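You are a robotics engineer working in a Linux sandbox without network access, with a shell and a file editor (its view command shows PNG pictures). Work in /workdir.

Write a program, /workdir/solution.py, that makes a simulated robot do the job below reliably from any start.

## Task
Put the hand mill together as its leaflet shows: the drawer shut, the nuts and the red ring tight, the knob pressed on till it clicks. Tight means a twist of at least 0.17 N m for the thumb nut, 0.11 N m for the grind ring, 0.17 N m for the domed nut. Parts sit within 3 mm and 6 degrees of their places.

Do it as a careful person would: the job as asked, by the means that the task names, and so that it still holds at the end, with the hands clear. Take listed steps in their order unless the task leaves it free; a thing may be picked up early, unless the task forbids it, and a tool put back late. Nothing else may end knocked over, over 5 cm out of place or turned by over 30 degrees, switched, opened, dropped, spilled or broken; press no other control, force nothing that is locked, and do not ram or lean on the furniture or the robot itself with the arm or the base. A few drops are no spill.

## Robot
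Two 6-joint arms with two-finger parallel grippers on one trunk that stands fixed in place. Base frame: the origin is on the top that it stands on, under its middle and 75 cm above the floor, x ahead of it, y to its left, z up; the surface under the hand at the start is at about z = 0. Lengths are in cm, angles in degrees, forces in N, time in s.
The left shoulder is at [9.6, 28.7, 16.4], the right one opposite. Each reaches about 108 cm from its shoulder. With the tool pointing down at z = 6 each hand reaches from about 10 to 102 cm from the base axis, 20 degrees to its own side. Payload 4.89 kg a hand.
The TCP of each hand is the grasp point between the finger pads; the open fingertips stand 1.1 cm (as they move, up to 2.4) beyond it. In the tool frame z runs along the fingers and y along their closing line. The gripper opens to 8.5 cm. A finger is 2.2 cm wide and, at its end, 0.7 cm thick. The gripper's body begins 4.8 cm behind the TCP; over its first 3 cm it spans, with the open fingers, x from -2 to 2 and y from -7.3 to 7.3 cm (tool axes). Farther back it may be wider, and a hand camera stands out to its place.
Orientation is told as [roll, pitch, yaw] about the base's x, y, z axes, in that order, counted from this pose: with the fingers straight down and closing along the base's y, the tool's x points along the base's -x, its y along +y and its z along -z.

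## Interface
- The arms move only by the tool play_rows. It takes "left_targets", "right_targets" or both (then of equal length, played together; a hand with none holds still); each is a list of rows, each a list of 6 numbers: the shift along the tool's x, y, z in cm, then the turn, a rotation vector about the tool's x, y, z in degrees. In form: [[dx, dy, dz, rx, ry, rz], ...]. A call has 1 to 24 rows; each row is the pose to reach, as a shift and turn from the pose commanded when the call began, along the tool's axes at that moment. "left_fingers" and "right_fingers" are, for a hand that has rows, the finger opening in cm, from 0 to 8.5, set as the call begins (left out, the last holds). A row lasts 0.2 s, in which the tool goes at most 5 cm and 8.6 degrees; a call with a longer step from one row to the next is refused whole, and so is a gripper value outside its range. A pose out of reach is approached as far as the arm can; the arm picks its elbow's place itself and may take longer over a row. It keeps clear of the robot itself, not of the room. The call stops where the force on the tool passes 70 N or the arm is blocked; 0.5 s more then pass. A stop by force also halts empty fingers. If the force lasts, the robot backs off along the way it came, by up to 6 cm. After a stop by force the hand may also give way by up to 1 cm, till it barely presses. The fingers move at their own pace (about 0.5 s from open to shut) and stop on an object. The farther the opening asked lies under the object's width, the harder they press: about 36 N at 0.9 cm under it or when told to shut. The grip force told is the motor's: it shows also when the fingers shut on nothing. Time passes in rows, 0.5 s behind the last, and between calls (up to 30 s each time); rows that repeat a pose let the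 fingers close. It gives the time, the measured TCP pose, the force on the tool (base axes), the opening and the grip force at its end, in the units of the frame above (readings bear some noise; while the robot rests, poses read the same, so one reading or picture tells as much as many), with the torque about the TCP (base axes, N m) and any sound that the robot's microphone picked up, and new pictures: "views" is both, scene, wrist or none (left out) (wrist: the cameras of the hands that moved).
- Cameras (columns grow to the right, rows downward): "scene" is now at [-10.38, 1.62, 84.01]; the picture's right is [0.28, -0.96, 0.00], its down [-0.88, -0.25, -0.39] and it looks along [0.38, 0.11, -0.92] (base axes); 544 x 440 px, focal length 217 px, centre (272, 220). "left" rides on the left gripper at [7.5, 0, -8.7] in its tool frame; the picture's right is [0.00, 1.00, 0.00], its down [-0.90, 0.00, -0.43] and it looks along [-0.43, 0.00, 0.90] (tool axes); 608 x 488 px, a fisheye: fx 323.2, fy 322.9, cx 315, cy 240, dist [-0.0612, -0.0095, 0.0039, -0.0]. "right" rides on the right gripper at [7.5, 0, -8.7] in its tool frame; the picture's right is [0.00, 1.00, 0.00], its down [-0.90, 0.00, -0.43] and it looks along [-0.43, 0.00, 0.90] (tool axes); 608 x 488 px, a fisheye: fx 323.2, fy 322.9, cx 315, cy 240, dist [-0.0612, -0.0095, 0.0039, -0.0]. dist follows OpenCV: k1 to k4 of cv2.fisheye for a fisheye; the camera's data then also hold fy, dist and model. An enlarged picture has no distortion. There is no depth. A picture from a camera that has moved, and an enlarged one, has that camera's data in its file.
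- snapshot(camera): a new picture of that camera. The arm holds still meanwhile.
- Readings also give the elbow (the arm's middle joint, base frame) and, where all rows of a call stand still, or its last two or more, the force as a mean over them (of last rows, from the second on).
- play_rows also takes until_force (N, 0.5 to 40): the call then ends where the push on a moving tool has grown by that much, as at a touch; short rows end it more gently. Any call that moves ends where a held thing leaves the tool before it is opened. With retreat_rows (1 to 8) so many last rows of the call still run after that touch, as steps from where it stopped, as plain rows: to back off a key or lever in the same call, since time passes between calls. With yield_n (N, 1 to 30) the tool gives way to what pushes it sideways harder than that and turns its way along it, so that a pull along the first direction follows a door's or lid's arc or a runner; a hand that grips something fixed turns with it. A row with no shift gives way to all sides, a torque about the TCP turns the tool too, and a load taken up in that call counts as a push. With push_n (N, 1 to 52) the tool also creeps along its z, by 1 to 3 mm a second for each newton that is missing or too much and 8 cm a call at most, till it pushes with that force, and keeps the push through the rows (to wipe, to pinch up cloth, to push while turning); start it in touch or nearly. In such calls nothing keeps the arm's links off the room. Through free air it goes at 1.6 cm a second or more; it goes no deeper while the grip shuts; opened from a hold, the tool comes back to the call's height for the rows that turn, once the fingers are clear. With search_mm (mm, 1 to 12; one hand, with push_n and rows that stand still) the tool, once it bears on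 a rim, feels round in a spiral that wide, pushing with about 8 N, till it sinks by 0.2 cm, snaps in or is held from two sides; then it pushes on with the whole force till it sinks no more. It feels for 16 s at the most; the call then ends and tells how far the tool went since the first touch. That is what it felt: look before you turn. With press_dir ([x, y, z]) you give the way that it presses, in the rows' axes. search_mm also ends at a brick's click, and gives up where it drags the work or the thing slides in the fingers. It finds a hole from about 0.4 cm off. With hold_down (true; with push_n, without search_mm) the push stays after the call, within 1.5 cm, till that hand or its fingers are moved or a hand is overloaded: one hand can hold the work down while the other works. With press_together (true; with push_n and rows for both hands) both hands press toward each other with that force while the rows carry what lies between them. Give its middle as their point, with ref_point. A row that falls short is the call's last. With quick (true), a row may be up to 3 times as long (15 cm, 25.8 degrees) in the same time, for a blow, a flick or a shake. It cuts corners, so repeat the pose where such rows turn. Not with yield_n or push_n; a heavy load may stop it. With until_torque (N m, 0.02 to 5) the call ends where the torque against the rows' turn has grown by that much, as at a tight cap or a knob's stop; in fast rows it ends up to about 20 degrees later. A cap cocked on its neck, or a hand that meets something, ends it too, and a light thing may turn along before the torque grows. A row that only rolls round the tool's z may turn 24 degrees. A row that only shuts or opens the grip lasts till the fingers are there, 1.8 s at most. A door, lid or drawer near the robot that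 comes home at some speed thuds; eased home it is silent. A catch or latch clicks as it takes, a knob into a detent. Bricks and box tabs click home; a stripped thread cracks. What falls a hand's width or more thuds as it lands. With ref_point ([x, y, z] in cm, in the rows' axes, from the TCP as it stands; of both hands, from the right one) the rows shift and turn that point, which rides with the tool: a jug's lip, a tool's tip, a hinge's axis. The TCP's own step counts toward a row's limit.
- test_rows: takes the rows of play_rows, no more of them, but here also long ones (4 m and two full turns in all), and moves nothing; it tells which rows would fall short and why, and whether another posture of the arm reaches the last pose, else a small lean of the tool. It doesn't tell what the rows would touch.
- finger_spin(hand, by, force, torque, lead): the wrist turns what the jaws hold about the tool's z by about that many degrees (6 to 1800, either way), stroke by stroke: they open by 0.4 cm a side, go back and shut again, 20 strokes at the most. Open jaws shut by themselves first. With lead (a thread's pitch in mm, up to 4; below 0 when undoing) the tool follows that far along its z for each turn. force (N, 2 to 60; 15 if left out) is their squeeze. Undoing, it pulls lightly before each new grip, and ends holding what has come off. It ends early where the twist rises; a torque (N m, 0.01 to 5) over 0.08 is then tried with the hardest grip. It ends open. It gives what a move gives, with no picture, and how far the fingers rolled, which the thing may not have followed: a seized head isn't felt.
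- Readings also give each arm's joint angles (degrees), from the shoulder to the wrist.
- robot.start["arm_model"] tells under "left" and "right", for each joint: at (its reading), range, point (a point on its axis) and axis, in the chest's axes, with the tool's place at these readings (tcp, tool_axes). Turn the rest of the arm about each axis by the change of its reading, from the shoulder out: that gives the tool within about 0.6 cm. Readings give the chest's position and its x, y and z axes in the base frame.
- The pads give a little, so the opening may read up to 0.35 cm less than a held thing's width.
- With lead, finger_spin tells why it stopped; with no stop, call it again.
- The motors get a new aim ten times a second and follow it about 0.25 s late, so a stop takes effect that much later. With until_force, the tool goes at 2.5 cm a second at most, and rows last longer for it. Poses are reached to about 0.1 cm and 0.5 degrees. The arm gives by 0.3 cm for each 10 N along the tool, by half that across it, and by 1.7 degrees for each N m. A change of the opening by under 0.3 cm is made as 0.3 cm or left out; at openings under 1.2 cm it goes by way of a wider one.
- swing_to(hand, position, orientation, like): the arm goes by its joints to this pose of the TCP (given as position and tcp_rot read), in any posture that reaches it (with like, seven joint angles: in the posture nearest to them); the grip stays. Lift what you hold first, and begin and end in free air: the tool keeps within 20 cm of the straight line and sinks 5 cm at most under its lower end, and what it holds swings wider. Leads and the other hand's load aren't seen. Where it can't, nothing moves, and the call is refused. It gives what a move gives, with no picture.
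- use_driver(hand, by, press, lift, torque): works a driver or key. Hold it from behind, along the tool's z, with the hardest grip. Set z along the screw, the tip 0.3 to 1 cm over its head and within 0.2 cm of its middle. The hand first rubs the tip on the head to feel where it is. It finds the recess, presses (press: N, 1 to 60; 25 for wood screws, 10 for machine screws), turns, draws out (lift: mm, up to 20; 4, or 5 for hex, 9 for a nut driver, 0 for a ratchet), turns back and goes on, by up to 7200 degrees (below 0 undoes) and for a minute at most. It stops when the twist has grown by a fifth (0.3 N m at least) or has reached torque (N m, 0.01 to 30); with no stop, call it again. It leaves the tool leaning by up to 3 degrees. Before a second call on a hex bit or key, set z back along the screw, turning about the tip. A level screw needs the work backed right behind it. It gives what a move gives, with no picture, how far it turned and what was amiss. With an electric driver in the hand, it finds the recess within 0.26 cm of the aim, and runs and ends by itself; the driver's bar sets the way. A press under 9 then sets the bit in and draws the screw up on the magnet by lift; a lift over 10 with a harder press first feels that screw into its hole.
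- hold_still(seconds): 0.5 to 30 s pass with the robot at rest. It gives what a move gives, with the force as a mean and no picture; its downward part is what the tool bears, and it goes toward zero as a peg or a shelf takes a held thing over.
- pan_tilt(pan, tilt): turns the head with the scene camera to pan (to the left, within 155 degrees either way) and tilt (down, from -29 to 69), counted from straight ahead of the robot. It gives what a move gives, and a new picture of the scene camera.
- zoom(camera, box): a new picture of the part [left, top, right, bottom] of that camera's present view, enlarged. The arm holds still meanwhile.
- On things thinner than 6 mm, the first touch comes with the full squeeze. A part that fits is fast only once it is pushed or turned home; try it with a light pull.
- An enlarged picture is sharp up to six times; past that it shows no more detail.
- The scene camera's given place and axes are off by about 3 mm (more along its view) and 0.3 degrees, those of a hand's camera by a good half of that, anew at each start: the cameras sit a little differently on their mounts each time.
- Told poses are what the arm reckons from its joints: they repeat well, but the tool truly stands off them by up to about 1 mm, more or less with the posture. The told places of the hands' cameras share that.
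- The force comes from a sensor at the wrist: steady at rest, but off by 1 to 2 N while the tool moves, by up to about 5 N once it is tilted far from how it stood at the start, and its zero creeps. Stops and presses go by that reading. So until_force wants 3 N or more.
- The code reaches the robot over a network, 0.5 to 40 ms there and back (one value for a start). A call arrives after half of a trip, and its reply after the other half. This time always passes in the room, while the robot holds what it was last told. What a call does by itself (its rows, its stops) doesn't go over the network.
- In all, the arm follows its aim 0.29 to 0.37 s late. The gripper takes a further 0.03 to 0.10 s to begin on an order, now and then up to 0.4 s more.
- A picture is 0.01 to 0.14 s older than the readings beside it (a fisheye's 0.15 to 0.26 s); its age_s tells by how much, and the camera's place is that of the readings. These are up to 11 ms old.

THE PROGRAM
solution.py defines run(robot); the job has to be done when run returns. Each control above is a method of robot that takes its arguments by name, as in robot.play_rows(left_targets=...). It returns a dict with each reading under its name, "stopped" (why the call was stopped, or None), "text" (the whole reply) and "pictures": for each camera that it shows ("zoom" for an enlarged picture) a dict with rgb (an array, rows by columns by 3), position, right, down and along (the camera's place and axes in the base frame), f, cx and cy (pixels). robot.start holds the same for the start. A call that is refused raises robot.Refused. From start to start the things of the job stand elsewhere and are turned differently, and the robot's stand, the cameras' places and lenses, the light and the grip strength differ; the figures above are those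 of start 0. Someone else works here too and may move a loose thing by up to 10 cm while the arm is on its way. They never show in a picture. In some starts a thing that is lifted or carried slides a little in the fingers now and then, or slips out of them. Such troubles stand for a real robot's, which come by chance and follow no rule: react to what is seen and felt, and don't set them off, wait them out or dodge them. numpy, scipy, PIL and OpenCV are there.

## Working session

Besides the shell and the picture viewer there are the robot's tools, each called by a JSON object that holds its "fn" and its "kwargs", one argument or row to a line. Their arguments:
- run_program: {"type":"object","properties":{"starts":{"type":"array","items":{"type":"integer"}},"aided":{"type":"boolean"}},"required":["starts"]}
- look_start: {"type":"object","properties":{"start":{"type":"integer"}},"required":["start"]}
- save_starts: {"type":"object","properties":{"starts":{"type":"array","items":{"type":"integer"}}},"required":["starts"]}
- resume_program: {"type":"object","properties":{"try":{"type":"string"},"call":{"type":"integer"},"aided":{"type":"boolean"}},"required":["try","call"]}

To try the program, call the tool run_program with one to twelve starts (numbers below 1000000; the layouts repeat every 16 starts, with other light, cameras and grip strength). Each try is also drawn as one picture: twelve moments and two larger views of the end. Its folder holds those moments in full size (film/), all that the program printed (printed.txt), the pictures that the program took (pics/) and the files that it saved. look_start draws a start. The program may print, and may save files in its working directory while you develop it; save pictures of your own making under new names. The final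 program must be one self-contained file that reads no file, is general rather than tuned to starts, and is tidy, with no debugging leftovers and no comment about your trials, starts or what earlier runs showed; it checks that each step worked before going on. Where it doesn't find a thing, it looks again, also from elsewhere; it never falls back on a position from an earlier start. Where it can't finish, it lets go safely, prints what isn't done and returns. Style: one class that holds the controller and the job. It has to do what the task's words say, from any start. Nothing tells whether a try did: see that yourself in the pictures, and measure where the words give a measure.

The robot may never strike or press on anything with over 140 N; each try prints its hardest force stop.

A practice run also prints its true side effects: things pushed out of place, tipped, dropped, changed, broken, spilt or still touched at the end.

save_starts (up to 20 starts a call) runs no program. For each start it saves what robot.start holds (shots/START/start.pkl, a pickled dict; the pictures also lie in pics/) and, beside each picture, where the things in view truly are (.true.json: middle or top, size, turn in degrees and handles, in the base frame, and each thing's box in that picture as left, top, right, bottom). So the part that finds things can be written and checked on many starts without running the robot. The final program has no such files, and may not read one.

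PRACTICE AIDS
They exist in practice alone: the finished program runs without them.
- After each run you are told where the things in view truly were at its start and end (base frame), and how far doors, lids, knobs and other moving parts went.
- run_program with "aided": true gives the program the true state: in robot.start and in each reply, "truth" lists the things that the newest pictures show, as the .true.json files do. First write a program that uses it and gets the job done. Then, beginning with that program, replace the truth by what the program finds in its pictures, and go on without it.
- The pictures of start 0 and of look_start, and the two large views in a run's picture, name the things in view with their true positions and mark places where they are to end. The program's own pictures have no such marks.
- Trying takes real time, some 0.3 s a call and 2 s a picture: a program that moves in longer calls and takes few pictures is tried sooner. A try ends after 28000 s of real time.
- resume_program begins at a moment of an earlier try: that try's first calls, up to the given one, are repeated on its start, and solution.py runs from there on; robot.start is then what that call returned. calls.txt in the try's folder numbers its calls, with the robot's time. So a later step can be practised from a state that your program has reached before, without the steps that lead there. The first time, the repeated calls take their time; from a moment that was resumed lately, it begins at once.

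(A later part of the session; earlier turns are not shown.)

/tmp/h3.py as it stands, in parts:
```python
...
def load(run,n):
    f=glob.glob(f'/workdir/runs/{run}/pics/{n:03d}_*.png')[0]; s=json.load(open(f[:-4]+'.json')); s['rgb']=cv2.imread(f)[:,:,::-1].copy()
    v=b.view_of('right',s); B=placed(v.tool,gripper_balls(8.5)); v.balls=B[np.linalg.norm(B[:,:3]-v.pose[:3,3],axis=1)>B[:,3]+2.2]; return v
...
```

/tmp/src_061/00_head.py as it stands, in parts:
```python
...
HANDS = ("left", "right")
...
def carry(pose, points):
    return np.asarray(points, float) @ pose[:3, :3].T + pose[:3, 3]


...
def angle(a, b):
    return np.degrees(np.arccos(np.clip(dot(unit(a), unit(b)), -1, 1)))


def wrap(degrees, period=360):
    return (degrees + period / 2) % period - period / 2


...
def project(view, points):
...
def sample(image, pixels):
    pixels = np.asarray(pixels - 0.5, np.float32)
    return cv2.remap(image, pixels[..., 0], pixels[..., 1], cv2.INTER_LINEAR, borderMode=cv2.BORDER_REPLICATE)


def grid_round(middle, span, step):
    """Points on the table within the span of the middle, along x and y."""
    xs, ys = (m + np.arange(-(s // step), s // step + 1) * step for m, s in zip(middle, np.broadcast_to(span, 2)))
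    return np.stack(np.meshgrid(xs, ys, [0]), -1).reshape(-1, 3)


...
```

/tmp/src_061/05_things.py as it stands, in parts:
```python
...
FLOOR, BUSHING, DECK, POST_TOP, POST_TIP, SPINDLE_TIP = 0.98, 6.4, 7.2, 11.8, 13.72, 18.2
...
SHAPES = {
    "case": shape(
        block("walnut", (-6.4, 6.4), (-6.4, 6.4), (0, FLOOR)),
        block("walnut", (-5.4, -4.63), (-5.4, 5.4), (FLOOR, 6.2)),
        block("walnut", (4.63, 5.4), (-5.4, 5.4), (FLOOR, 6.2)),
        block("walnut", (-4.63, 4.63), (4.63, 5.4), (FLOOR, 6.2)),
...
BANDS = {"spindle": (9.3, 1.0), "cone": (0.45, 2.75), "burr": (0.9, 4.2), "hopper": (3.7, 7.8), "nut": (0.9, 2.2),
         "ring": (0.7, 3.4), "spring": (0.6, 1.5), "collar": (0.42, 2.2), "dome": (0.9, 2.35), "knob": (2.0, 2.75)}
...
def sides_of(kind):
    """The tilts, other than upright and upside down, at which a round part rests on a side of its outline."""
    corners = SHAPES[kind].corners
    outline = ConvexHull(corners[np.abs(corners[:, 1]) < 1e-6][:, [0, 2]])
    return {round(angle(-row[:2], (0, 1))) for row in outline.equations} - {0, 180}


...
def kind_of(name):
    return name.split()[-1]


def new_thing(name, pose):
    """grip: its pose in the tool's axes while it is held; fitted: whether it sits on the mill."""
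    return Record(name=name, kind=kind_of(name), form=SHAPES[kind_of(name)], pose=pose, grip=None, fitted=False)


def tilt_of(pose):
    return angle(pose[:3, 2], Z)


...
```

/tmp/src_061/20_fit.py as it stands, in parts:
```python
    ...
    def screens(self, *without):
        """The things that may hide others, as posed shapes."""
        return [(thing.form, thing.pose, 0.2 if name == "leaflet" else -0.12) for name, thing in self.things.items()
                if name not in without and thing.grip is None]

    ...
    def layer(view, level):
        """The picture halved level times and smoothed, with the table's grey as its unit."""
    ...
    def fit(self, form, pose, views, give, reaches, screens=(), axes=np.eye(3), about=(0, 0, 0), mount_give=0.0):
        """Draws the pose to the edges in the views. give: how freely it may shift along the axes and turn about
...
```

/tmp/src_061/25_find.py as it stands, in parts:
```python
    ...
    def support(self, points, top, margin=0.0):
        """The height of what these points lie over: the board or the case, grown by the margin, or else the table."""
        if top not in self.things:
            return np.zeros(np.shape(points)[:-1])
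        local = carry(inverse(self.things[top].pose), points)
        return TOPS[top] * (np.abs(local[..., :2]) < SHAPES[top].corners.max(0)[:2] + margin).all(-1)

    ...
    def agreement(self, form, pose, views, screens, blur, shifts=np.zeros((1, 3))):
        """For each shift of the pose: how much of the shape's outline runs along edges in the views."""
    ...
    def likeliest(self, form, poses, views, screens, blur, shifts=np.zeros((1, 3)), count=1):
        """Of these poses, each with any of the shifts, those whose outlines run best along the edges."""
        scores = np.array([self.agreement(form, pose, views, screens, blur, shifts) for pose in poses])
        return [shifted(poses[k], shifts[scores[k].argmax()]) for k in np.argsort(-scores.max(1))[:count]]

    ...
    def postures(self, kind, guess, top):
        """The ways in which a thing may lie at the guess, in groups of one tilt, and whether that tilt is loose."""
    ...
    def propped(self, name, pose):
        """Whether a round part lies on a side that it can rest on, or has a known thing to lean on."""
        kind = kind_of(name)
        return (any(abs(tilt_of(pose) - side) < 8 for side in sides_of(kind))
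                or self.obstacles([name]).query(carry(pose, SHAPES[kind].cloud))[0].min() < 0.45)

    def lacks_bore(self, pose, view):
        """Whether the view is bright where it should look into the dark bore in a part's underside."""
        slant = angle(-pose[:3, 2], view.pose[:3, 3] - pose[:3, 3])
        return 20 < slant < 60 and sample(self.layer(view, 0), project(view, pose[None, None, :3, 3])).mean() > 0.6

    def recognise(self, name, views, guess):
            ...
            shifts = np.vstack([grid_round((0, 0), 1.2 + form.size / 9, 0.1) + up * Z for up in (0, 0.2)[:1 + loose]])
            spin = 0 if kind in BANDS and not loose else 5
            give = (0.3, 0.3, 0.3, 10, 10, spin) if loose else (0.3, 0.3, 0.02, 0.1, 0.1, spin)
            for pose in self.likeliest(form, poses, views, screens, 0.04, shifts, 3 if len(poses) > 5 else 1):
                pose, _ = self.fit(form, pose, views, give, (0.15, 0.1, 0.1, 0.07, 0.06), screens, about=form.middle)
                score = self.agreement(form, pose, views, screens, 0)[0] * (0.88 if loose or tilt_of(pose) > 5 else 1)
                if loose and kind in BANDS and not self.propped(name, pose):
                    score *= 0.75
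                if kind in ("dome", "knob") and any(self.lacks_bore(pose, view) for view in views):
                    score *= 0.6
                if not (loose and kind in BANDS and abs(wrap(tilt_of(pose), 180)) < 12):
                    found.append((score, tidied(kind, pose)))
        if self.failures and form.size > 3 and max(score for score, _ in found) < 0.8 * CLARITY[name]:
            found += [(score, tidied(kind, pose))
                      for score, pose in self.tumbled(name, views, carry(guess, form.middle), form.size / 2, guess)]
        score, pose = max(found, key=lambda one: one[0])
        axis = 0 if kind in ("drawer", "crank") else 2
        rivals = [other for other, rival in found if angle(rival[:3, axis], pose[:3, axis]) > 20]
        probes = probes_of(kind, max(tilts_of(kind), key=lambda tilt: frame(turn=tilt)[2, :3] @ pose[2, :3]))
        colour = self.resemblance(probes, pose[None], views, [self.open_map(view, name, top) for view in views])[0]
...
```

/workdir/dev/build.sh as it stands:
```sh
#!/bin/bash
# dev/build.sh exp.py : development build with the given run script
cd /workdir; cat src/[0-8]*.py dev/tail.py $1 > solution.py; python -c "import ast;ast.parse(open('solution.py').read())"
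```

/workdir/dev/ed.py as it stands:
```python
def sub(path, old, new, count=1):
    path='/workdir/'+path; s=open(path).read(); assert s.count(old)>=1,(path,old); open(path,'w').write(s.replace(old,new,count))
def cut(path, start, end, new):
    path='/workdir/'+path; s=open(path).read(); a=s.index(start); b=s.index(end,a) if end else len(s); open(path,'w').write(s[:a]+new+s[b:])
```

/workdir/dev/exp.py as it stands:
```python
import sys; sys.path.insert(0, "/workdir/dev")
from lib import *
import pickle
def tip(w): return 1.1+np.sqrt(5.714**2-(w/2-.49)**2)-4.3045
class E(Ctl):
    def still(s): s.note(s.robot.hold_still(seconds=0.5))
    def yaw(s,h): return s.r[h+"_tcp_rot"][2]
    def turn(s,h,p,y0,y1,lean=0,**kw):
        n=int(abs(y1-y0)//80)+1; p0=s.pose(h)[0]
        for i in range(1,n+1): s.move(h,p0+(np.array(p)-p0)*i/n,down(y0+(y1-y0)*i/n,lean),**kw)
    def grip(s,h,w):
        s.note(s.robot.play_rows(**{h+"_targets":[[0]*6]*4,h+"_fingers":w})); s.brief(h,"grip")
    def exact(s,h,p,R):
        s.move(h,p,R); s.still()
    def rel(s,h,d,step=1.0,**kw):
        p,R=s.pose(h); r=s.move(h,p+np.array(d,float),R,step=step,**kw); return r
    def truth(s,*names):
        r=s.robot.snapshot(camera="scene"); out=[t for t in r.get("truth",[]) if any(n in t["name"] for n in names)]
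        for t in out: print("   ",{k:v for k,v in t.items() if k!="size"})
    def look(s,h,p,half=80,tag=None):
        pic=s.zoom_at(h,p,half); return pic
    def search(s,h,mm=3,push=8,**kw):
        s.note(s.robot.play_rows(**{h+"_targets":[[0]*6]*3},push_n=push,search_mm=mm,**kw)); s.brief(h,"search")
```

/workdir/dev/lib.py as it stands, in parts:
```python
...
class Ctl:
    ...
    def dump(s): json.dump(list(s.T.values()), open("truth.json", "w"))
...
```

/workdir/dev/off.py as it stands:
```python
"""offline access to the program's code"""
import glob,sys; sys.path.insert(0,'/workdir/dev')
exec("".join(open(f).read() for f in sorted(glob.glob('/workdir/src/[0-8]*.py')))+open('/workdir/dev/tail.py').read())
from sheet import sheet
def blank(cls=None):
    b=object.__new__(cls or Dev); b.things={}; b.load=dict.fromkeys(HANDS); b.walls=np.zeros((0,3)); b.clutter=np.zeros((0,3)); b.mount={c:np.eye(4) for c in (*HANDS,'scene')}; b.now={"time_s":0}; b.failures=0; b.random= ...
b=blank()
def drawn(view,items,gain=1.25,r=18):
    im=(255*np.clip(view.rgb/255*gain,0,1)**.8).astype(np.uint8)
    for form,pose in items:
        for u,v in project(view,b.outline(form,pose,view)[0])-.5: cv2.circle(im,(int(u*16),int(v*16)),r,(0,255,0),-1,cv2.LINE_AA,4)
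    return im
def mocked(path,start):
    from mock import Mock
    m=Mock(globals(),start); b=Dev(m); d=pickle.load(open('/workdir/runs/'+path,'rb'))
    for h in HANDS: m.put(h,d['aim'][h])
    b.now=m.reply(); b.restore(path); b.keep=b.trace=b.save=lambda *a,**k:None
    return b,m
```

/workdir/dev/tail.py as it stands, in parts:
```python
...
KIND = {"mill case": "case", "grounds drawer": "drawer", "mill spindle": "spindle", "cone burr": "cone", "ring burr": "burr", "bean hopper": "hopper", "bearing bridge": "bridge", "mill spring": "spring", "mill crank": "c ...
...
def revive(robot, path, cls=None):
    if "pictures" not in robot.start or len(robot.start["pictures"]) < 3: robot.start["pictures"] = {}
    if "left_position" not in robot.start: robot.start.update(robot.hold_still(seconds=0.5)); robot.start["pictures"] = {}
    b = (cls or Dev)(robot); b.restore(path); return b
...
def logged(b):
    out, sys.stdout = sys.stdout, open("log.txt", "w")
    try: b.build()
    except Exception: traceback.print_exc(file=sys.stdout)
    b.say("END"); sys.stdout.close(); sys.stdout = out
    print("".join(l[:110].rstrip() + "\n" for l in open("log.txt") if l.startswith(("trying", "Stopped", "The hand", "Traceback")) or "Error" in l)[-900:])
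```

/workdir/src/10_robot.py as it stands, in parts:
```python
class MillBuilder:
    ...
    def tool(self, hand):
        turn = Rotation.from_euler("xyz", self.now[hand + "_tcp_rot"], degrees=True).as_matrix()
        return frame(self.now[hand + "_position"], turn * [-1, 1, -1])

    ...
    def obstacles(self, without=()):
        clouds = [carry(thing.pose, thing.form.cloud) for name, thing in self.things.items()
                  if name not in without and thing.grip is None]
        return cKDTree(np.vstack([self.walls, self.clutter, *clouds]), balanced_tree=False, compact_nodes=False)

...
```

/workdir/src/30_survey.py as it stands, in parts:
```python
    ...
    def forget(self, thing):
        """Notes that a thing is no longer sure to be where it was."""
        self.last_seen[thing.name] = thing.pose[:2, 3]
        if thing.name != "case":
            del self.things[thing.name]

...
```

```bash
cd /workdir; cat > /tmp/bore.py <<'EOF'
exec(open('/workdir/dev/off.py').read())
from multiprocessing import Pool
def one(f):
    try: d=pickle.load(open(f,'rb'))
    except Exception: return None
    if not d.get('truth') or not hasattr(d['views'][0],'held'): return None
    name=d['name']; kind=kind_of(name); form=SHAPES[kind]
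    c=carry(d['guess'],form.middle); T=[t for t in d['truth'] if KIND.get(t['name'])==kind and np.linalg.norm((t['centre']-c)[:2])<1.6]
    if not T: return None
    b=blank(); b.things={n:new_thing(n,p) for n,p in d['things'].items()}; views=d['views']; sc=b.screens(name); H=[]
    top = "case" if d['guess'][2, 3] > DECK / 2 else "board"
    for poses,loose in b.postures(kind,d['guess'],top):
        shifts = np.vstack([grid_round((0, 0), 1.2 + form.size / 9, 0.1) + up * Z for up in (0, 0.2)[:1 + loose]])
        spin=0 if not loose else 5
        give = (0.3, 0.3, 0.3, 10, 10, spin) if loose else (0.3, 0.3, 0.02, 0.1, 0.1, spin)
        for pose in b.likeliest(form, poses, views, sc, 0.04, shifts, 3 if len(poses) > 5 else 1):
            pose,s=b.fit(form,pose,views,give,(0.15, 0.1, 0.1, 0.07, 0.06),sc,about=form.middle)
            if loose and abs(wrap(tilt_of(pose), 180)) < 12: continue
            a=b.agreement(form,pose,views,sc,0)[0]*(0.88 if loose or tilt_of(pose) > 5 else 1)
            P=carry(pose,form.corners); low=(P[:,2]-b.support(P,top)).min()
            side=any(abs(tilt_of(pose) - s) < 8 for s in sides_of(kind)); near=b.obstacles([name]).query(carry(pose, form.cloud))[0].min()
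            bores=[(angle(-pose[:3, 2], v.pose[:3, 3] - pose[:3, 3]), float(sample(b.layer(v, 0), project(v, pose[None, None, :3, 3])).mean())) for v in views]
            H.append(dict(a=a,loose=loose,tilt=tilt_of(pose),low=low,side=side,near=near,bores=bores,err=np.linalg.norm(carry(pose,form.middle)-T[0]['centre'])))
    return f,kind,T[0]['tilt'],H
fs=sorted(glob.glob('runs/*/dbg/*judge_dome.pkl')+glob.glob('runs/*/dbg/*judge_knob.pkl'))
with Pool(2) as p: R=[r for r in p.map(one,fs,4) if r]
pickle.dump(R,open('/tmp/bore.pkl','wb')); print(len(R))
EOF
OMP_NUM_THREADS=1 timeout 570 python /tmp/bore.py 2>&1 | tail -5
```

```text
285
```

```bash
cd /workdir; cat > /tmp/bore2.py <<'EOF'
import pickle,numpy as np
R=pickle.load(open('/tmp/bore.pkl','rb'))
def ev(tag,pen,flo,show=False):
    bad=0; leads=[]
    for f,kind,tilt,H in R:
        S=[]
        for h in H:
            s=h['a']
            if h['loose'] and not (h['side'] and h['low']<flo or h['near']<.45): s*=.75
            L=[br>.6 for sl,br in h['bores'] if 20<sl<60]
            S.append(s*pen(L))
        S=np.array(S); ok=np.array([abs(h['tilt']-tilt)<12 and h['err']<.35 for h in H])
        m=(S[ok].max() if ok.any() else 0)/max(S[~ok].max(),.01); leads.append(m)
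        if m<1:
            bad+=1
            if show: h=H[S.argmax()]; print(f[5:],kind,tilt,'got %.0f err %.2f low %.2f m %.2f'%(h['tilt'],h['err'],h['low'],m))
    print(tag,bad,np.percentile(leads,(5,10,20,50)).round(2))
for flo in (9,.25,.18):
    ev(f'any {flo}',lambda L:.6 if any(L) else 1,flo)
    ev(f'mean {flo}',lambda L:.6**np.mean(L) if L else 1,flo)
    ev(f'all {flo}',lambda L:.6 if L and all(L) else 1,flo)
    ev(f'count {flo}',lambda L:.75**sum(L),flo)
    ev(f'none {flo}',lambda L:1,flo)
ev('mean',lambda L:.6**np.mean(L) if L else 1,.18,True)
EOF
python /tmp/bore2.py | head -60
```

```text
any 9 11 [1.05 1.14 1.28 1.59]
mean 9 12 [1.02 1.14 1.26 1.58]
all 9 12 [1.05 1.12 1.24 1.57]
count 9 11 [1.05 1.13 1.26 1.58]
none 9 21 [0.92 1.05 1.14 1.41]
any 0.25 10 [1.05 1.14 1.28 1.59]
mean 0.25 12 [1.05 1.14 1.28 1.58]
all 0.25 12 [1.05 1.12 1.24 1.57]
count 0.25 10 [1.07 1.14 1.26 1.58]
none 0.25 21 [0.92 1.05 1.14 1.41]
any 0.18 9 [1.07 1.14 1.28 1.59]
mean 0.18 11 [1.06 1.14 1.28 1.58]
all 0.18 12 [1.05 1.12 1.24 1.57]
count 0.18 9 [1.07 1.14 1.26 1.58]
none 0.18 21 [0.92 1.05 1.14 1.41]
036_start11/dbg/254_judge_dome.pkl dome 90 got 91 err 0.71 low -0.03 m 0.00
040_start66/dbg/053_judge_knob.pkl knob 0 got 20 err 0.23 low -0.17 m 0.89
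040_start66/dbg/072_judge_dome.pkl dome 0 got 180 err 0.10 low -0.01 m 0.91
040_start66/dbg/074_judge_dome.pkl dome 0 got 180 err 0.13 low -0.03 m 0.78
044_start87/dbg/068_judge_dome.pkl dome 0 got 158 err 0.61 low -0.15 m 0.00
052_start114/dbg/053_judge_knob.pkl knob 0 got 14 err 0.09 low -0.20 m 0.92
052_start120/dbg/057_judge_knob.pkl knob 0 got 12 err 0.21 low 0.03 m 0.97
052_start120/dbg/062_judge_knob.pkl knob 0 got 15 err 0.14 low -0.06 m 0.95
059_start139/dbg/286_judge_dome.pkl dome 180 got 162 err 0.28 low -0.07 m 0.89
063_start2012/dbg/345_judge_dome.pkl dome 0 got 18 err 0.24 low -0.13 m 0.87
063_start2012/dbg/349_judge_dome.pkl dome 0 got 19 err 0.25 low -0.12 m 0.93
mean 11 [1.06 1.14 1.28 1.58]
```

```bash
cd /workdir; cat > /tmp/bore3.py <<'EOF'
exec(open('/tmp/bore2.py').read().split('for flo in')[0])
import copy
R0=copy.deepcopy(R)
for k in (1,.9,.85,.8):
    R=copy.deepcopy(R0)
    for r in R:
        for h in r[3]:
            if h['loose'] and abs((h['tilt']+90)%180-90)<25: h['a']*=k
    ev(f'k {k}',lambda L:.75**sum(L),.18,k==.85)
from collections import Counter
print(Counter((r[1],r[2]) for r in R))
for r in R0:
    if '2012' in r[0] or '120/dbg/057' in r[0]:
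        h=max(r[3],key=lambda h:h['a']); print(r[0][5:],r[2],{k:np.round(v,2) for k,v in h.items() if k!='bores'})
EOF
python /tmp/bore3.py | cut -c1-330 | head -50
```

```text
k 1 9 [1.07 1.14 1.26 1.58]
k 0.9 5 [1.11 1.19 1.34 1.66]
036_start11/dbg/254_judge_dome.pkl dome 90 got 91 err 0.71 low -0.03 m 0.00
044_start87/dbg/068_judge_dome.pkl dome 0 got 158 err 0.61 low -0.15 m 0.00
063_start2012/dbg/345_judge_dome.pkl dome 0 got 150 err 0.16 low -0.14 m 0.93
k 0.85 3 [1.11 1.21 1.36 1.68]
k 0.8 3 [1.12 1.22 1.37 1.69]
Counter({('dome', 0): 116, ('knob', 0): 101, ('dome', 90): 30, ('knob', 74): 17, ('dome', 180): 7, ('dome', 40): 7, ('dome', 162): 5, ('dome', 67): 1, ('knob', 180): 1})Traceback (most recent call last):
    return bound(*args, **kwds)
numpy._core._exceptions._UFuncOutputCastingError: Cannot cast ufunc 'multiply' output from dtype('float64') to dtype('bool') with casting rule 'same_kind'

During handling of the above exception, another exception occurred:

Traceback (most recent call last):
  File "/tmp/bore3.py", line 14, in <module>
    h=max(r[3],key=lambda h:h['a']); print(r[0][5:],r[2],{k:np.round(v,2) for k,v in h.items() if k!='bores'})
                                                            ~~~~~~~~^^^^^
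numpy._core._exceptions._UFuncOutputCastingError: Cannot cast ufunc 'multiply' output from dtype('float64') to dtype('bool') with casting rule 'same_kind'
```

```bash
cd /workdir; grep -n "def wrap" -A3 src/00_head.py; cat > /tmp/p5.py <<'EOF'
import sys; sys.path.insert(0,'/workdir/dev')
from ed import *
cut('src/25_find.py','''        """Whether a round part lies on a side that it can rest on''','''    def lacks_bore''','''        """Whether a round part lies on the table on a side that it can rest on, or has a known thing to lean on."""
        kind, points = kind_of(name), carry(pose, SHAPES[kind_of(name)].cloud)
        return (any(abs(tilt_of(pose) - side) < 8 for side in sides_of(kind)) and points[:, 2].min() < 0.2
                or self.obstacles([name]).query(points)[0].min() < 0.45)

''')
sub('src/25_find.py','''                if kind in ("dome", "knob") and any(self.lacks_bore(pose, view) for view in views):
                    score *= 0.6
                if not (loose and kind in BANDS and abs(wrap(tilt_of(pose), 180)) < 12):
''','''                lean = abs(wrap(tilt_of(pose), 180)) if loose else 90
                if kind in ("dome", "knob"):
                    score *= 0.75 ** sum(self.lacks_bore(pose, view) for view in views) * (0.85 if lean < 25 else 1)
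                if kind not in BANDS or lean > 12:
''')
EOF
python /tmp/p5.py; cat dev/rec.py | head -40; cat dev/two.sh; cat dev/e13.py; cat dev/e8.py; grep -n "STEP" runs/063_start171/log.txt | head -9 | cut -c1-80
```

```text
83:def wrap(degrees, period=360):
84-    return (degrees + period / 2) % period - period / 2
85-
86-
"""dev/two.sh dev/rec.py [kinds] : recognition over all saved close views"""
exec(open('/workdir/dev/sv.py').read())
def cases():
    rng=np.random.default_rng(1)
    for s in CLOSE:
        d=load_close(s); T=true_things(d)
        for n,V in d['close'].items():
            n={'nut1':'first nut','nut2':'second nut'}.get(n,n)
            if n not in('spindle','case'): yield f"L{s}",n,V,shifted(turned(T[n].pose,rng.normal(0,2)*Z,T[n].centre),rng.normal(0,.4,3)*[1,1,0]),{**leaflets(d),**T},T[n].centre,T[n].tilt
    for f in sorted(glob.glob('/workdir/runs/0*/dbg/*judge*.pkl')):
        if int(f.split('/')[3][:3])<FROM: continue
        d=pickle.load(open(f,'rb'))
        if not d.get('truth') or d['name'] not in CLARITY: continue
        k=kind_of(d['name']); g=mid(k,d['guess'])
        T=sorted([t for t in d['truth'] if KIND.get(t['name'])==k],key=lambda t:np.linalg.norm(t['centre']-g))
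        ok=T and np.linalg.norm((T[0]['centre']-g)[:2])<2.2
        yield f.split('/')[3][:3]+'.'+f.split('/')[3][9:]+'.'+f.split('/')[5][:3],d['name'],d['views'],d['guess'],{n:new_thing(n,p) for n,p in d['things'].items() if kind_of(n) in SHAPES},np.array(T[0]['centre']) if ok else None,T[0]['tilt'] if ok else None
BLUR=float(os.environ.get('BLUR',.04)); TOP=int(os.environ.get('TOP',3)); REACH=eval(os.environ.get('REACH','(0.15, 0.1, 0.1, 0.07, 0.06)'))
FROM=int(os.environ.get('FROM',0)); b.say=lambda *a:None
if __name__=='__main__':
  rows={}; t0=time.time(); count=0
  for i,(tag,n,V,g,things,c,tilt) in enumerate(x for x in cases() if not sys.argv[2:] or kind_of(x[1]) in sys.argv[2:]):
    if i%2!=int(sys.argv[1]) or c is None and i%6>1: continue
    b.things=things; k=kind_of(n); f=b.recognise(n,V,g); count+=1; t=tilt_of(f.pose)
    if c is None: rows.setdefault(k+' junk',[]).append(f"{f.score:.2f}/{f.colour:.2f}"); continue
    if k in REVERSIBLE: tilt=min(tilt,180-tilt)
    bad=abs(t-tilt)>6 or np.linalg.norm((mid(k,f.pose)-c)[:2])>.35
    if bad or f.score<.7 or f.lead<.12 or f.colour<.12: print('BAD' if bad else 'weak',tag,n,f"tilt {t:.0f}/{tilt} score {f.score:.2f} lead {f.lead:.2f} col {f.colour:.2f}",mid(k,f.pose)-c)
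    rows.setdefault(k,[]).append((f.score,f.lead))
  for k,r in rows.items(): print(k,*(r if 'junk' in k else [len(r),'score',np.percentile(np.array(r)[:,0],[0,50]),'lead',np.percentile(np.array(r)[:,1],[0,50])]))
  print(f"{(time.time()-t0)/count:.1f}s each")
#!/bin/bash
export OMP_NUM_THREADS=1 OPENBLAS_NUM_THREADS=1; cd /workdir; f=$1; shift; python $f 0 "$@" > /tmp/o0 2>&1 & python $f 1 "$@" > /tmp/o1 2>&1; wait; cat /tmp/o0 /tmp/o1

def run(robot):
    b = revive(robot, "059_start147/state_7.pkl"); b.first, b.last = 7, 8
    c = b.things["case"].pose
    b.move_case(shifted(turned(c, 25 * Z, c[:3, 3]), (-6, 6, 0)))
    logged(b)
def run(robot): logged(Dev(robot))
1:#0 0s/0 STEP 0 find the workplace
14:#40 108s/78 STEP 1 find the parts
52:#180 510s/604 STEP 2 make room
64:#213 602s/714 STEP 3 put the drawer in
72:#230 640s/734 STEP 4 shut the drawer
78:#240 657s/747 STEP 5 put the spindle in
88:#260 688s/767 STEP 6 put the cone in
99:#282 739s/800 STEP 7 put the burr in
```

```bash
cd /workdir; sed -n 590,600p runs/063_start162/calls.txt | cut -c1-130; cat > dev/e15.py <<'EOF'

def run(robot):
    if robot.start["time_s"] > 1000:
        b = revive(robot, "063_start162/state_16.pkl"); b.first, b.last = 16, 16
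        b.forget(b.things["dome"]); b.last_seen["dome"] = np.array([27.5, -2.2])
        for h in HANDS: b.aim[h] = b.tool(h)
    else:
        b = revive(robot, "063_start171/state_7.pkl"); b.first, b.last = 7, 8
    logged(b)
EOF
dev/build.sh dev/e15.py
```

```text
590 1309.2 s play_rows
591 1312.2 s play_rows
592 1312.3 s zoom
593 1315.0 s play_rows
594 1317.0 s play_rows
595 1318.4 s play_rows
596 1319.6 s play_rows
597 1320.6 s play_rows
598 1322.0 s play_rows
599 1324.0 s play_rows
600 1327.8 s play_rows
```

{"fn": "resume_program", "kwargs": {
  "try": "063_start171",
  "call": 282,
  "aided": true
}}

```text
start 171: the program ran to its end; ended at 1080 s after 130 calls; force stops 0; side effects: none; picture: runs/064_start171/film.png
truly, at the start (base frame, cm): mill case middle [14.4, 8.7, 6.9], turned 12.0 degrees; grounds drawer middle [-0.4, 14.5, 1.9], turned -175.0 degrees; mill spindle middle [30.3, -19.5, 6.8], turned -90.0 degrees; cone burr middle [26.1, 3.4, 0.9], turned -115.0 degrees; ring burr middle [30.1, 23.6, 0.9], turned 4.0 degrees; bean hopper middle [29.8, 13.8, 2.1], turned -119.0 degrees; bearing bridge middle [28.8, 33.7, 0.9], turned -22.0 degrees; mill spring middle [24.1, -29.5, 0.6], turned -132.0 degrees; spring collar middle [17.6, -11.2, 1.8], turned -64.0 degrees; mill crank middle [11.0, -13.2, 1.1], turned -107.0 degrees; thumb nut middle [42.0, -0.4, 0.7], turned 99.0 degrees; thumb nut middle [25.6, -17.8, 2.1], turned 8.0 degrees; grind ring middle [38.5, -11.7, 0.7], turned 27.0 degrees; domed nut middle [11.1, -4.2, 0.9], turned -149.0 degrees; crank knob middle [32.0, -25.5, 1.5], turned -156.0 degrees; hand mill leaflet middle [54.4, 9.4, 13.3], turned -90.0 degrees
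truly, at the end (base frame, cm): mill case middle [34.6, 12.6, 6.9], turned -91.0 degrees; grounds drawer middle [33.4, 12.6, 2.9], turned -91.0 degrees; mill spindle middle [34.6, 12.6, 11.8], turned -69.0 degrees; cone burr middle [34.7, 12.6, 7.5], turned -60.0 degrees; ring burr middle [34.7, 12.6, 7.5], turned 4.0 degrees; bean hopper middle [34.7, 12.6, 9.7], turned -166.0 degrees; bearing bridge middle [28.8, 33.7, 0.9], turned -22.0 degrees; mill spring middle [24.1, -29.5, 0.6], turned -132.0 degrees; spring collar middle [17.6, -11.2, 1.8], turned -64.0 degrees; mill crank middle [11.0, -13.2, 1.1], turned -107.0 degrees; thumb nut middle [42.0, -0.4, 0.7], turned 99.0 degrees; thumb nut middle [25.6, -17.8, 2.1], turned 8.0 degrees; grind ring middle [38.5, -11.7, 0.7], turned 27.0 degrees; domed nut middle [11.1, -4.2, 0.9], turned -149.0 degrees; crank knob middle [32.0, -25.5, 1.5], turned -156.0 degrees; dispenser tap leaflet middle [54.2, -50.0, 13.3], turned -90.0 degrees
truly, parts that move: pizza box lid flap turns from 90 (shut) to 0 (open) degrees: 0 at the start, 0 to 0 on the way, 0 at the end
trying again: the burr has slipped
trying again: the right hand has no clear way
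The hand mill is put together.
```

```bash
cd /workdir; grep -v "lowered\|tip spindle\|mill case" runs/064_start171/log.txt | cut -c1-200 | head -60
```

```text
#282 739s/235 STEP 7 put the burr in
#282 739s/239 plan burr right lean 30 cost 1.525 [29.96 24.19 3.09 y-74.4 t150.0] [35.23 12.64 9.78 y178.9 t150.0]
#286 755s/246 last look burr [30.07 23.70 -0.00 y-104.4 t0.0] share 0.79 moved [-0.06  0.12  0.01] [0. 0. 0.] | true err [ 0.03 -0.1   0.  ] yaw 4 tilt 0
#291 768s/254 in hand burr [30.27 23.49 5.89 y105.7 t0.3] share 0.07 moved [ 0.1 -0.   0. ] [-0. -0.  0.] | true err [ 0.12 -2.28 -5.89] yaw 0 tilt 0
trying again: the burr has slipped
#307 803s/270 still there board [24.79 -11.48 0.01 y-90.0 t0.0] 0.85
#307 803s/270 still there hopper [38.90 24.29 0.01 y91.0 t0.0] 0.15
#307 803s/271 candidates hopper [33.82 27.27 -0.00 y-0.0 t0.0] 0.48 [37.44 30.86 -0.00 y0.0 t0.0] 0.07
#307 803s/284 tumbled hopper [33.81 27.26 -0.02 y125.2 t0.3] 0.7554232555407805 | true err [-0.02  0.04  0.02] yaw -100 tilt 0
#311 823s/294 judge hopper 2 r [33.81 27.33 0.00 y125.6 t0.0] score 1.04 lead 0.71 colour 0.35 | true err [-0.01 -0.03 -0.  ] yaw -100 tilt 0
#311 823s/294 still there bridge [28.79 33.68 0.05 y157.8 t0.1] 0.81
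#311 823s/295 candidates burr [30.38 21.19 0.00 y-0.0 t0.0] 0.43 [42.28 18.08 0.00 y-0.0 t0.0] 0.10 [43.34 12.55 -0.00 y0.0 t0.0] 0.10 [31.47 24.67 0.00 y0.0 t0.0] 0.08
#316 838s/304 judge burr 2 r [30.42 21.25 -0.00 y-159.9 t0.0] score 0.85 lead 0.47 colour 0.29 | true err [-0.02 -0.05  0.  ] yaw 0 tilt 0
#316 838s/317 shift burr right 15 [30.52 21.82 3.05 y-99.9 t165.0] [40.07 32.72 3.05 y-20.0 t165.0]
#318 858s/323 last look burr [30.39 21.29 -0.00 y-159.9 t0.0] share 0.75 moved [-0.02  0.03  0.  ] [-0. -0. -0.] | true err [ 0.01 -0.09  0.  ] yaw 0 tilt 0
#323 867s/328 in hand burr [30.34 21.26 2.75 y80.2 t0.2] share 0.48 moved [ 0.15  0.01 -0.  ] [ 0.    0.02 -0.  ] | true err [ 0.06 -0.06 -0.05] yaw 0 tilt 0
trying again: the right hand has no clear way
#341 906s/349 still there board [24.70 -11.45 0.01 y-90.1 t0.1] 0.84
#341 906s/349 still there hopper [33.79 27.29 0.01 y125.6 t0.0] 0.74
#341 906s/349 still there bridge [28.81 33.75 0.04 y157.7 t0.0] 0.69
#341 906s/349 candidates burr [30.70 21.67 0.00 y-0.0 t0.0] 0.23 [36.59 28.41 -0.00 y-0.0 t0.0] 0.11 [40.89 15.18 -0.00 y-0.0 t0.0] 0.10 [27.87 19.00 -0.00 y-0.0 t0.0] 0.09
#346 917s/357 judge burr 2 r [30.34 21.36 -0.00 y106.0 t0.0] score 0.88 lead 0.46 colour 0.15 | true err [ 0.06 -0.06  0.  ] yaw 0 tilt 0
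#346 917s/367 shift burr left 0 [30.34 21.36 2.72 y91.0 t180.0] [38.62 -19.45 2.73 y120.0 t180.0]
#350 941s/375 last look burr [30.34 21.34 -0.00 y106.0 t0.0] share 0.78 moved [-0.01 -0.02  0.  ] [ 0. -0. -0.] | true err [ 0.06 -0.04  0.  ] yaw 0 tilt 0
#355 949s/379 in hand burr [30.34 21.32 3.94 y-89.0 t0.2] share 0.56 moved [ 0.  0. -0.] [ 0.   -0.06 -0.  ] | true err [ 0.05 -0.03  0.06] yaw 0 tilt 0
#365 969s/393 judge burr 2 l [38.57 -19.49 -0.02 y-66.4 t0.0] score 0.80 lead 0.39 colour 0.47 | true err [ 0.03 -0.01  0.02] yaw 28 tilt 0
#365 969s/396 plan burr right lean 30 cost 1.525 [39.16 -19.24 3.09 y-156.4 t150.0] [35.23 12.64 9.78 y178.9 t150.0]
#369 985s/403 last look burr [38.61 -19.37 -0.01 y-66.4 t0.0] share 0.88 moved [0.03 0.12 0.01] [ 0. -0. -0.] | true err [-0.01 -0.13  0.01] yaw 28 tilt 0
#374 994s/407 in hand burr [38.50 -19.28 6.60 y23.4 t0.2] share 0.90 moved [ 0.14  0.01 -0.04] [ 0. -0. -0.] | true err [-0.   -0.12 -0.1 ] yaw 28 tilt 0
#377 997s/411 in hand burr [43.51 12.58 20.31 y-1.0 t0.3] share 0.86 moved [ 0.01  0.   -0.02] [ 0.    0.01 -0.  ] | true err [-0.01 -0.07 -0.11] yaw 4 tilt 0
#389 1028s/430 sits burr [34.47 12.66 6.84 y-91.0 t0.1] share 0.71 moved [-0.06 -0.    0.1 ] [ 0.06 -0.02  0.  ] | true err [ 0.13  0.04 -0.24] yaw 4 tilt 0
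#389 1028s/430 STEP 8 put the hopper in
#389 1028s/431 plan hopper left lean 30 cost 0.0 [33.85 27.34 3.77 y-174.4 t150.0] [34.55 12.63 11.41 y118.9 t150.0]
#392 1036s/435 last look hopper [33.83 27.26 -0.00 y125.6 t0.0] share 0.96 moved [ 0.02 -0.07 -0.  ] [ 0.  0. -0.] | true err [-0.03  0.04  0.  ] yaw -100 tilt 0
#397 1045s/440 in hand hopper [33.65 27.21 6.46 y5.5 t1.6] share 0.85 moved [0.17 0.   0.08] [0.   1.41 0.  ] | true err [-0.01 -0.01  0.04] yaw -100 tilt 0
#400 1051s/445 in hand hopper [40.40 2.15 20.29 y-61.1 t0.4] share 0.86 moved [-0.01 -0.   -0.  ] [ 0.   -0.44  0.  ] | true err [0.   0.04 0.01] yaw -166 tilt 1
#411 1077s/461 sits hopper [34.64 12.54 7.60 y-90.9 t0.2] share 0.91 moved [ 0.06 -0.06  0.01] [0.15 0.15 0.  ] | true err [0.05 0.07 0.  ] yaw -166 tilt 0
The hand mill is put together.
#412 1080s/462 END
```

{"fn": "resume_program", "kwargs": {
  "try": "063_start162",
  "call": 598,
  "aided": true
}}

```text
start 162: the program ran to its end; ended at 1699 s after 151 calls; force stops 0; side effects: none; picture: runs/065_start162/film.png
truly, at the start (base frame, cm): mill case middle [26.7, 14.5, 6.9], turned 97.0 degrees; grounds drawer middle [42.7, 14.1, 1.9], turned 103.0 degrees; mill spindle middle [42.8, -14.8, 6.8], turned -93.0 degrees; cone burr middle [40.3, 31.6, 0.9], turned 156.0 degrees; ring burr middle [39.5, 42.2, 0.9], turned -154.0 degrees; bean hopper middle [22.4, 48.8, 2.1], turned 51.0 degrees; bearing bridge middle [32.0, 33.2, 0.9], turned -89.0 degrees; mill spring middle [21.6, -2.0, 0.6], turned 30.0 degrees; spring collar middle [23.9, -23.0, 0.4], turned -23.0 degrees; mill crank middle [38.1, -24.8, 1.1], turned 45.0 degrees; thumb nut middle [50.9, -3.1, 0.7], turned -159.0 degrees; thumb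 nut middle [45.4, -21.0, 0.7], turned 7.0 degrees; grind ring middle [21.1, 26.7, 0.7], turned -76.0 degrees; domed nut middle [19.1, 2.4, 0.9], turned 80.0 degrees; crank knob middle [36.8, -3.2, 2.9], turned 59.0 degrees; pizza box lid flap middle [38.5, 63.5, 0.2], turned to 0.0 degrees (shut 90.0, open 0.0)
truly, at the end (base frame, cm): mill case middle [26.5, 14.7, 6.9], turned 95.0 degrees; grounds drawer middle [27.8, 14.8, 2.9], turned 95.0 degrees; mill spindle middle [26.5, 14.7, 11.8], turned -51.0 degrees; cone burr middle [26.5, 14.7, 7.5], turned -156.0 degrees; ring burr middle [26.5, 14.7, 7.5], turned -140.0 degrees; bean hopper middle [26.5, 14.7, 9.7], turned 7.0 degrees; bearing bridge middle [26.5, 14.6, 12.7], turned -85.0 degrees; mill spring middle [26.5, 14.6, 14.7], turned 35.0 degrees; spring collar middle [26.5, 14.7, 15.7], turned 12.0 degrees; mill crank middle [29.1, 17.3, 17.3], turned 45.0 degrees; thumb nut middle [26.0, 20.0, 13.3], turned -164.0 degrees; thumb nut middle [26.9, 9.4, 13.3], turned 25.0 degrees; grind ring middle [26.5, 14.6, 13.4], turned -93.0 degrees; domed nut middle [26.5, 14.7, 17.9], turned -179.0 degrees; crank knob middle [37.1, -3.2, 2.9], turned 58.0 degrees; dispenser tap leaflet middle [64.2, -45.0, 13.3], turned -90.0 degrees
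truly, parts that move: pizza box lid flap turns from 90 (shut) to 0 (open) degrees: 0 at the start, 0 to 0 on the way, 0 at the end
The hand mill is put together.
```

```bash
cd /workdir; grep -v "lowered\|tip spindle\|mill case\|stroke" runs/065_start162/log.txt | cut -c1-200 | head -30
```

```text
#560 1322s/622 STEP 16 screw the domed nut tight
#569 1344s/633 still there board [38.12 -6.67 0.03 y-93.3 t0.1] 0.75
#569 1344s/633 still there knob [37.25 -3.20 1.41 y168.7 t0.0] 0.62
#569 1344s/634 candidates dome [28.62 -1.98 0.00 y-0.0 t0.0] 0.32
#574 1354s/642 judge dome 2 l [28.68 -1.72 1.78 y3.5 t161.0] score 1.35 lead 0.33 colour 0.51 | true err [-0.1   0.   -0.07] yaw 61 tilt 162
#574 1354s/660 shift dome right -165 [28.74 -1.20 3.27 y178.5 t155.9] [33.77 29.09 3.23 y-160.0 t176.0]
#578 1386s/670 last look dome [28.68 -1.79 1.77 y3.5 t161.0] share 0.42 moved [-0.   -0.06 -0.  ] [ 0. -0. -0.] | true err [-0.1   0.07 -0.07] yaw 61 tilt 162
#583 1395s/674 in hand dome [28.66 -1.78 8.32 y-176.2 t161.0] share 0.56 moved [ 0.11 -0.02  0.01] [-0.01  0.02 -0.  ] | true err [ 0.02 -0.05 -0.12] yaw 61 tilt 162
#594 1419s/690 judge dome 2 r [34.76 29.51 1.70 y20.8 t180.0] score 1.23 lead 0.52 colour 0.47 | true err [-0.06  0.09  0.05] yaw 79 tilt 180
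#594 1419s/692 shift dome left -120 [36.07 28.44 2.41 y140.8 t120.0] [34.43 30.89 2.86 y90.0 t150.0]
#599 1441s/699 last look dome [34.81 29.46 1.70 y20.8 t180.0] share 0.53 moved [ 0.05 -0.04  0.  ] [0. 0. 0.] | true err [-0.11  0.14  0.05] yaw 79 tilt 180
#604 1449s/705 in hand dome [34.74 29.42 8.27 y140.9 t179.8] share 0.62 moved [ 0.17 -0.02  0.02] [-0.   -0.01  0.  ] | true err [-0.14  0.08 -0.12] yaw 79 tilt 179
#615 1475s/720 judge dome 2 l [34.54 30.00 1.20 y-0.0 t88.9] score 0.96 lead 0.46 colour 0.44 | true err [-0.04  0.05 -0.02] yaw 0 tilt 90
#615 1475s/720 shift dome left -60 [35.08 27.93 3.27 y81.5 t147.7] [40.70 33.81 2.94 y-80.0 t140.0]
#618 1486s/725 last look dome [34.54 29.93 1.20 y-0.0 t88.9] share 0.62 moved [ 0.   -0.07  0.  ] [-0. -0. -0.] | true err [-0.04  0.12 -0.02] yaw 0 tilt 90
#623 1494s/729 in hand dome [34.57 29.92 7.75 y-175.6 t88.8] share 0.43 moved [ 0.1 -0.   0. ] [-0.    0.01 -0.  ] | true err [-0.06  0.03 -0.06] yaw 1 tilt 90
#635 1525s/748 judge dome 2 l [40.57 34.81 0.01 y-84.9 t0.0] score 0.87 lead 0.28 colour 0.28 | true err [-0.07 -0.01  0.04] yaw 176 tilt 0
#635 1525s/748 plan dome right lean 0 cost 0.65 [40.57 34.81 2.73 y-129.9 t180.0] [26.54 14.63 20.34 y-115.3 t180.0]
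#639 1538s/752 last look dome [40.59 34.73 0.01 y-84.9 t0.0] share 0.52 moved [ 0.03 -0.09 -0.  ] [ 0.  0. -0.] | true err [-0.09  0.07  0.04] yaw 176 tilt 0
#644 1546s/756 in hand dome [40.45 34.73 6.56 y50.4 t0.0] share 0.66 moved [ 0.1  -0.01  0.01] [ 0.    0.01 -0.  ] | true err [-0.05  0.07 -0.01] yaw 177 tilt 2
#647 1549s/758 in hand dome [30.32 22.81 23.18 y64.7 t0.4] share 0.65 moved [ 0.   -0.01  0.  ] [-0.  0.  0.] | true err [-0.01 -0.01 -0.03] yaw -169 tilt 1
#654 1558s/768 crank crank [26.56 14.57 16.25 y48.9 t0.0] share 0.40 moved [ 0.   -0.01 -0.  ] [ 0.01  0.01 -0.74] | true err [-0.06  0.28 -0.65] yaw 50 tilt 11
  STOP 692 play_rows stopped in row 14 (right hand): the torque grew by the amount asked; the commanded pose is now the measured one
#705 1681s/904 felt [0.   0.01 0.09 0.16 0.21 0.24 0.23 0.24 0.22 0.14 0.23 0.31] -0.02
#706 1684s/907 tight dome 5.999514248657036 0.31
The hand mill is put together.
#711 1699s/918 END
```

```bash
cd /workdir; cat dev/final.py; python dev/final.py; awk 'length>120' solution.py | head; wc -l solution.py; cp solution.py /tmp/final_066_untested.py; dev/build.sh dev/e8.py; df -h /workdir | tail -1
```

```text
"""builds the final solution.py"""
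import glob,re,ast
text="".join(open(f).read() for f in sorted(glob.glob('/workdir/src/[0-8]*.py')))
rows=[r for r in text.splitlines() if not re.search(r"self\.(trace|say|brief|judge|keep|skip)\(|# dev$",r)]
text="\n".join(rows).rstrip()+"\n\n\ndef run(robot):\n    MillBuilder(robot).build()\n"
ast.parse(text)
open('/workdir/solution.py','w').write(text)
print(len(text.splitlines()),"lines; longest",max(map(len,text.splitlines())), "over 120:",sum(len(r)>120 for r in text.splitlines()))
2287 lines; longest 122 over 120: 1
            if -(0.9 if name == "knob" else 0.3 if thing.kind in THREADS else 0.3 + above) < left < 0.28 and astray < 0.6:
2287 solution.py
/dev/vda        252G   57G   25G  71% /
```

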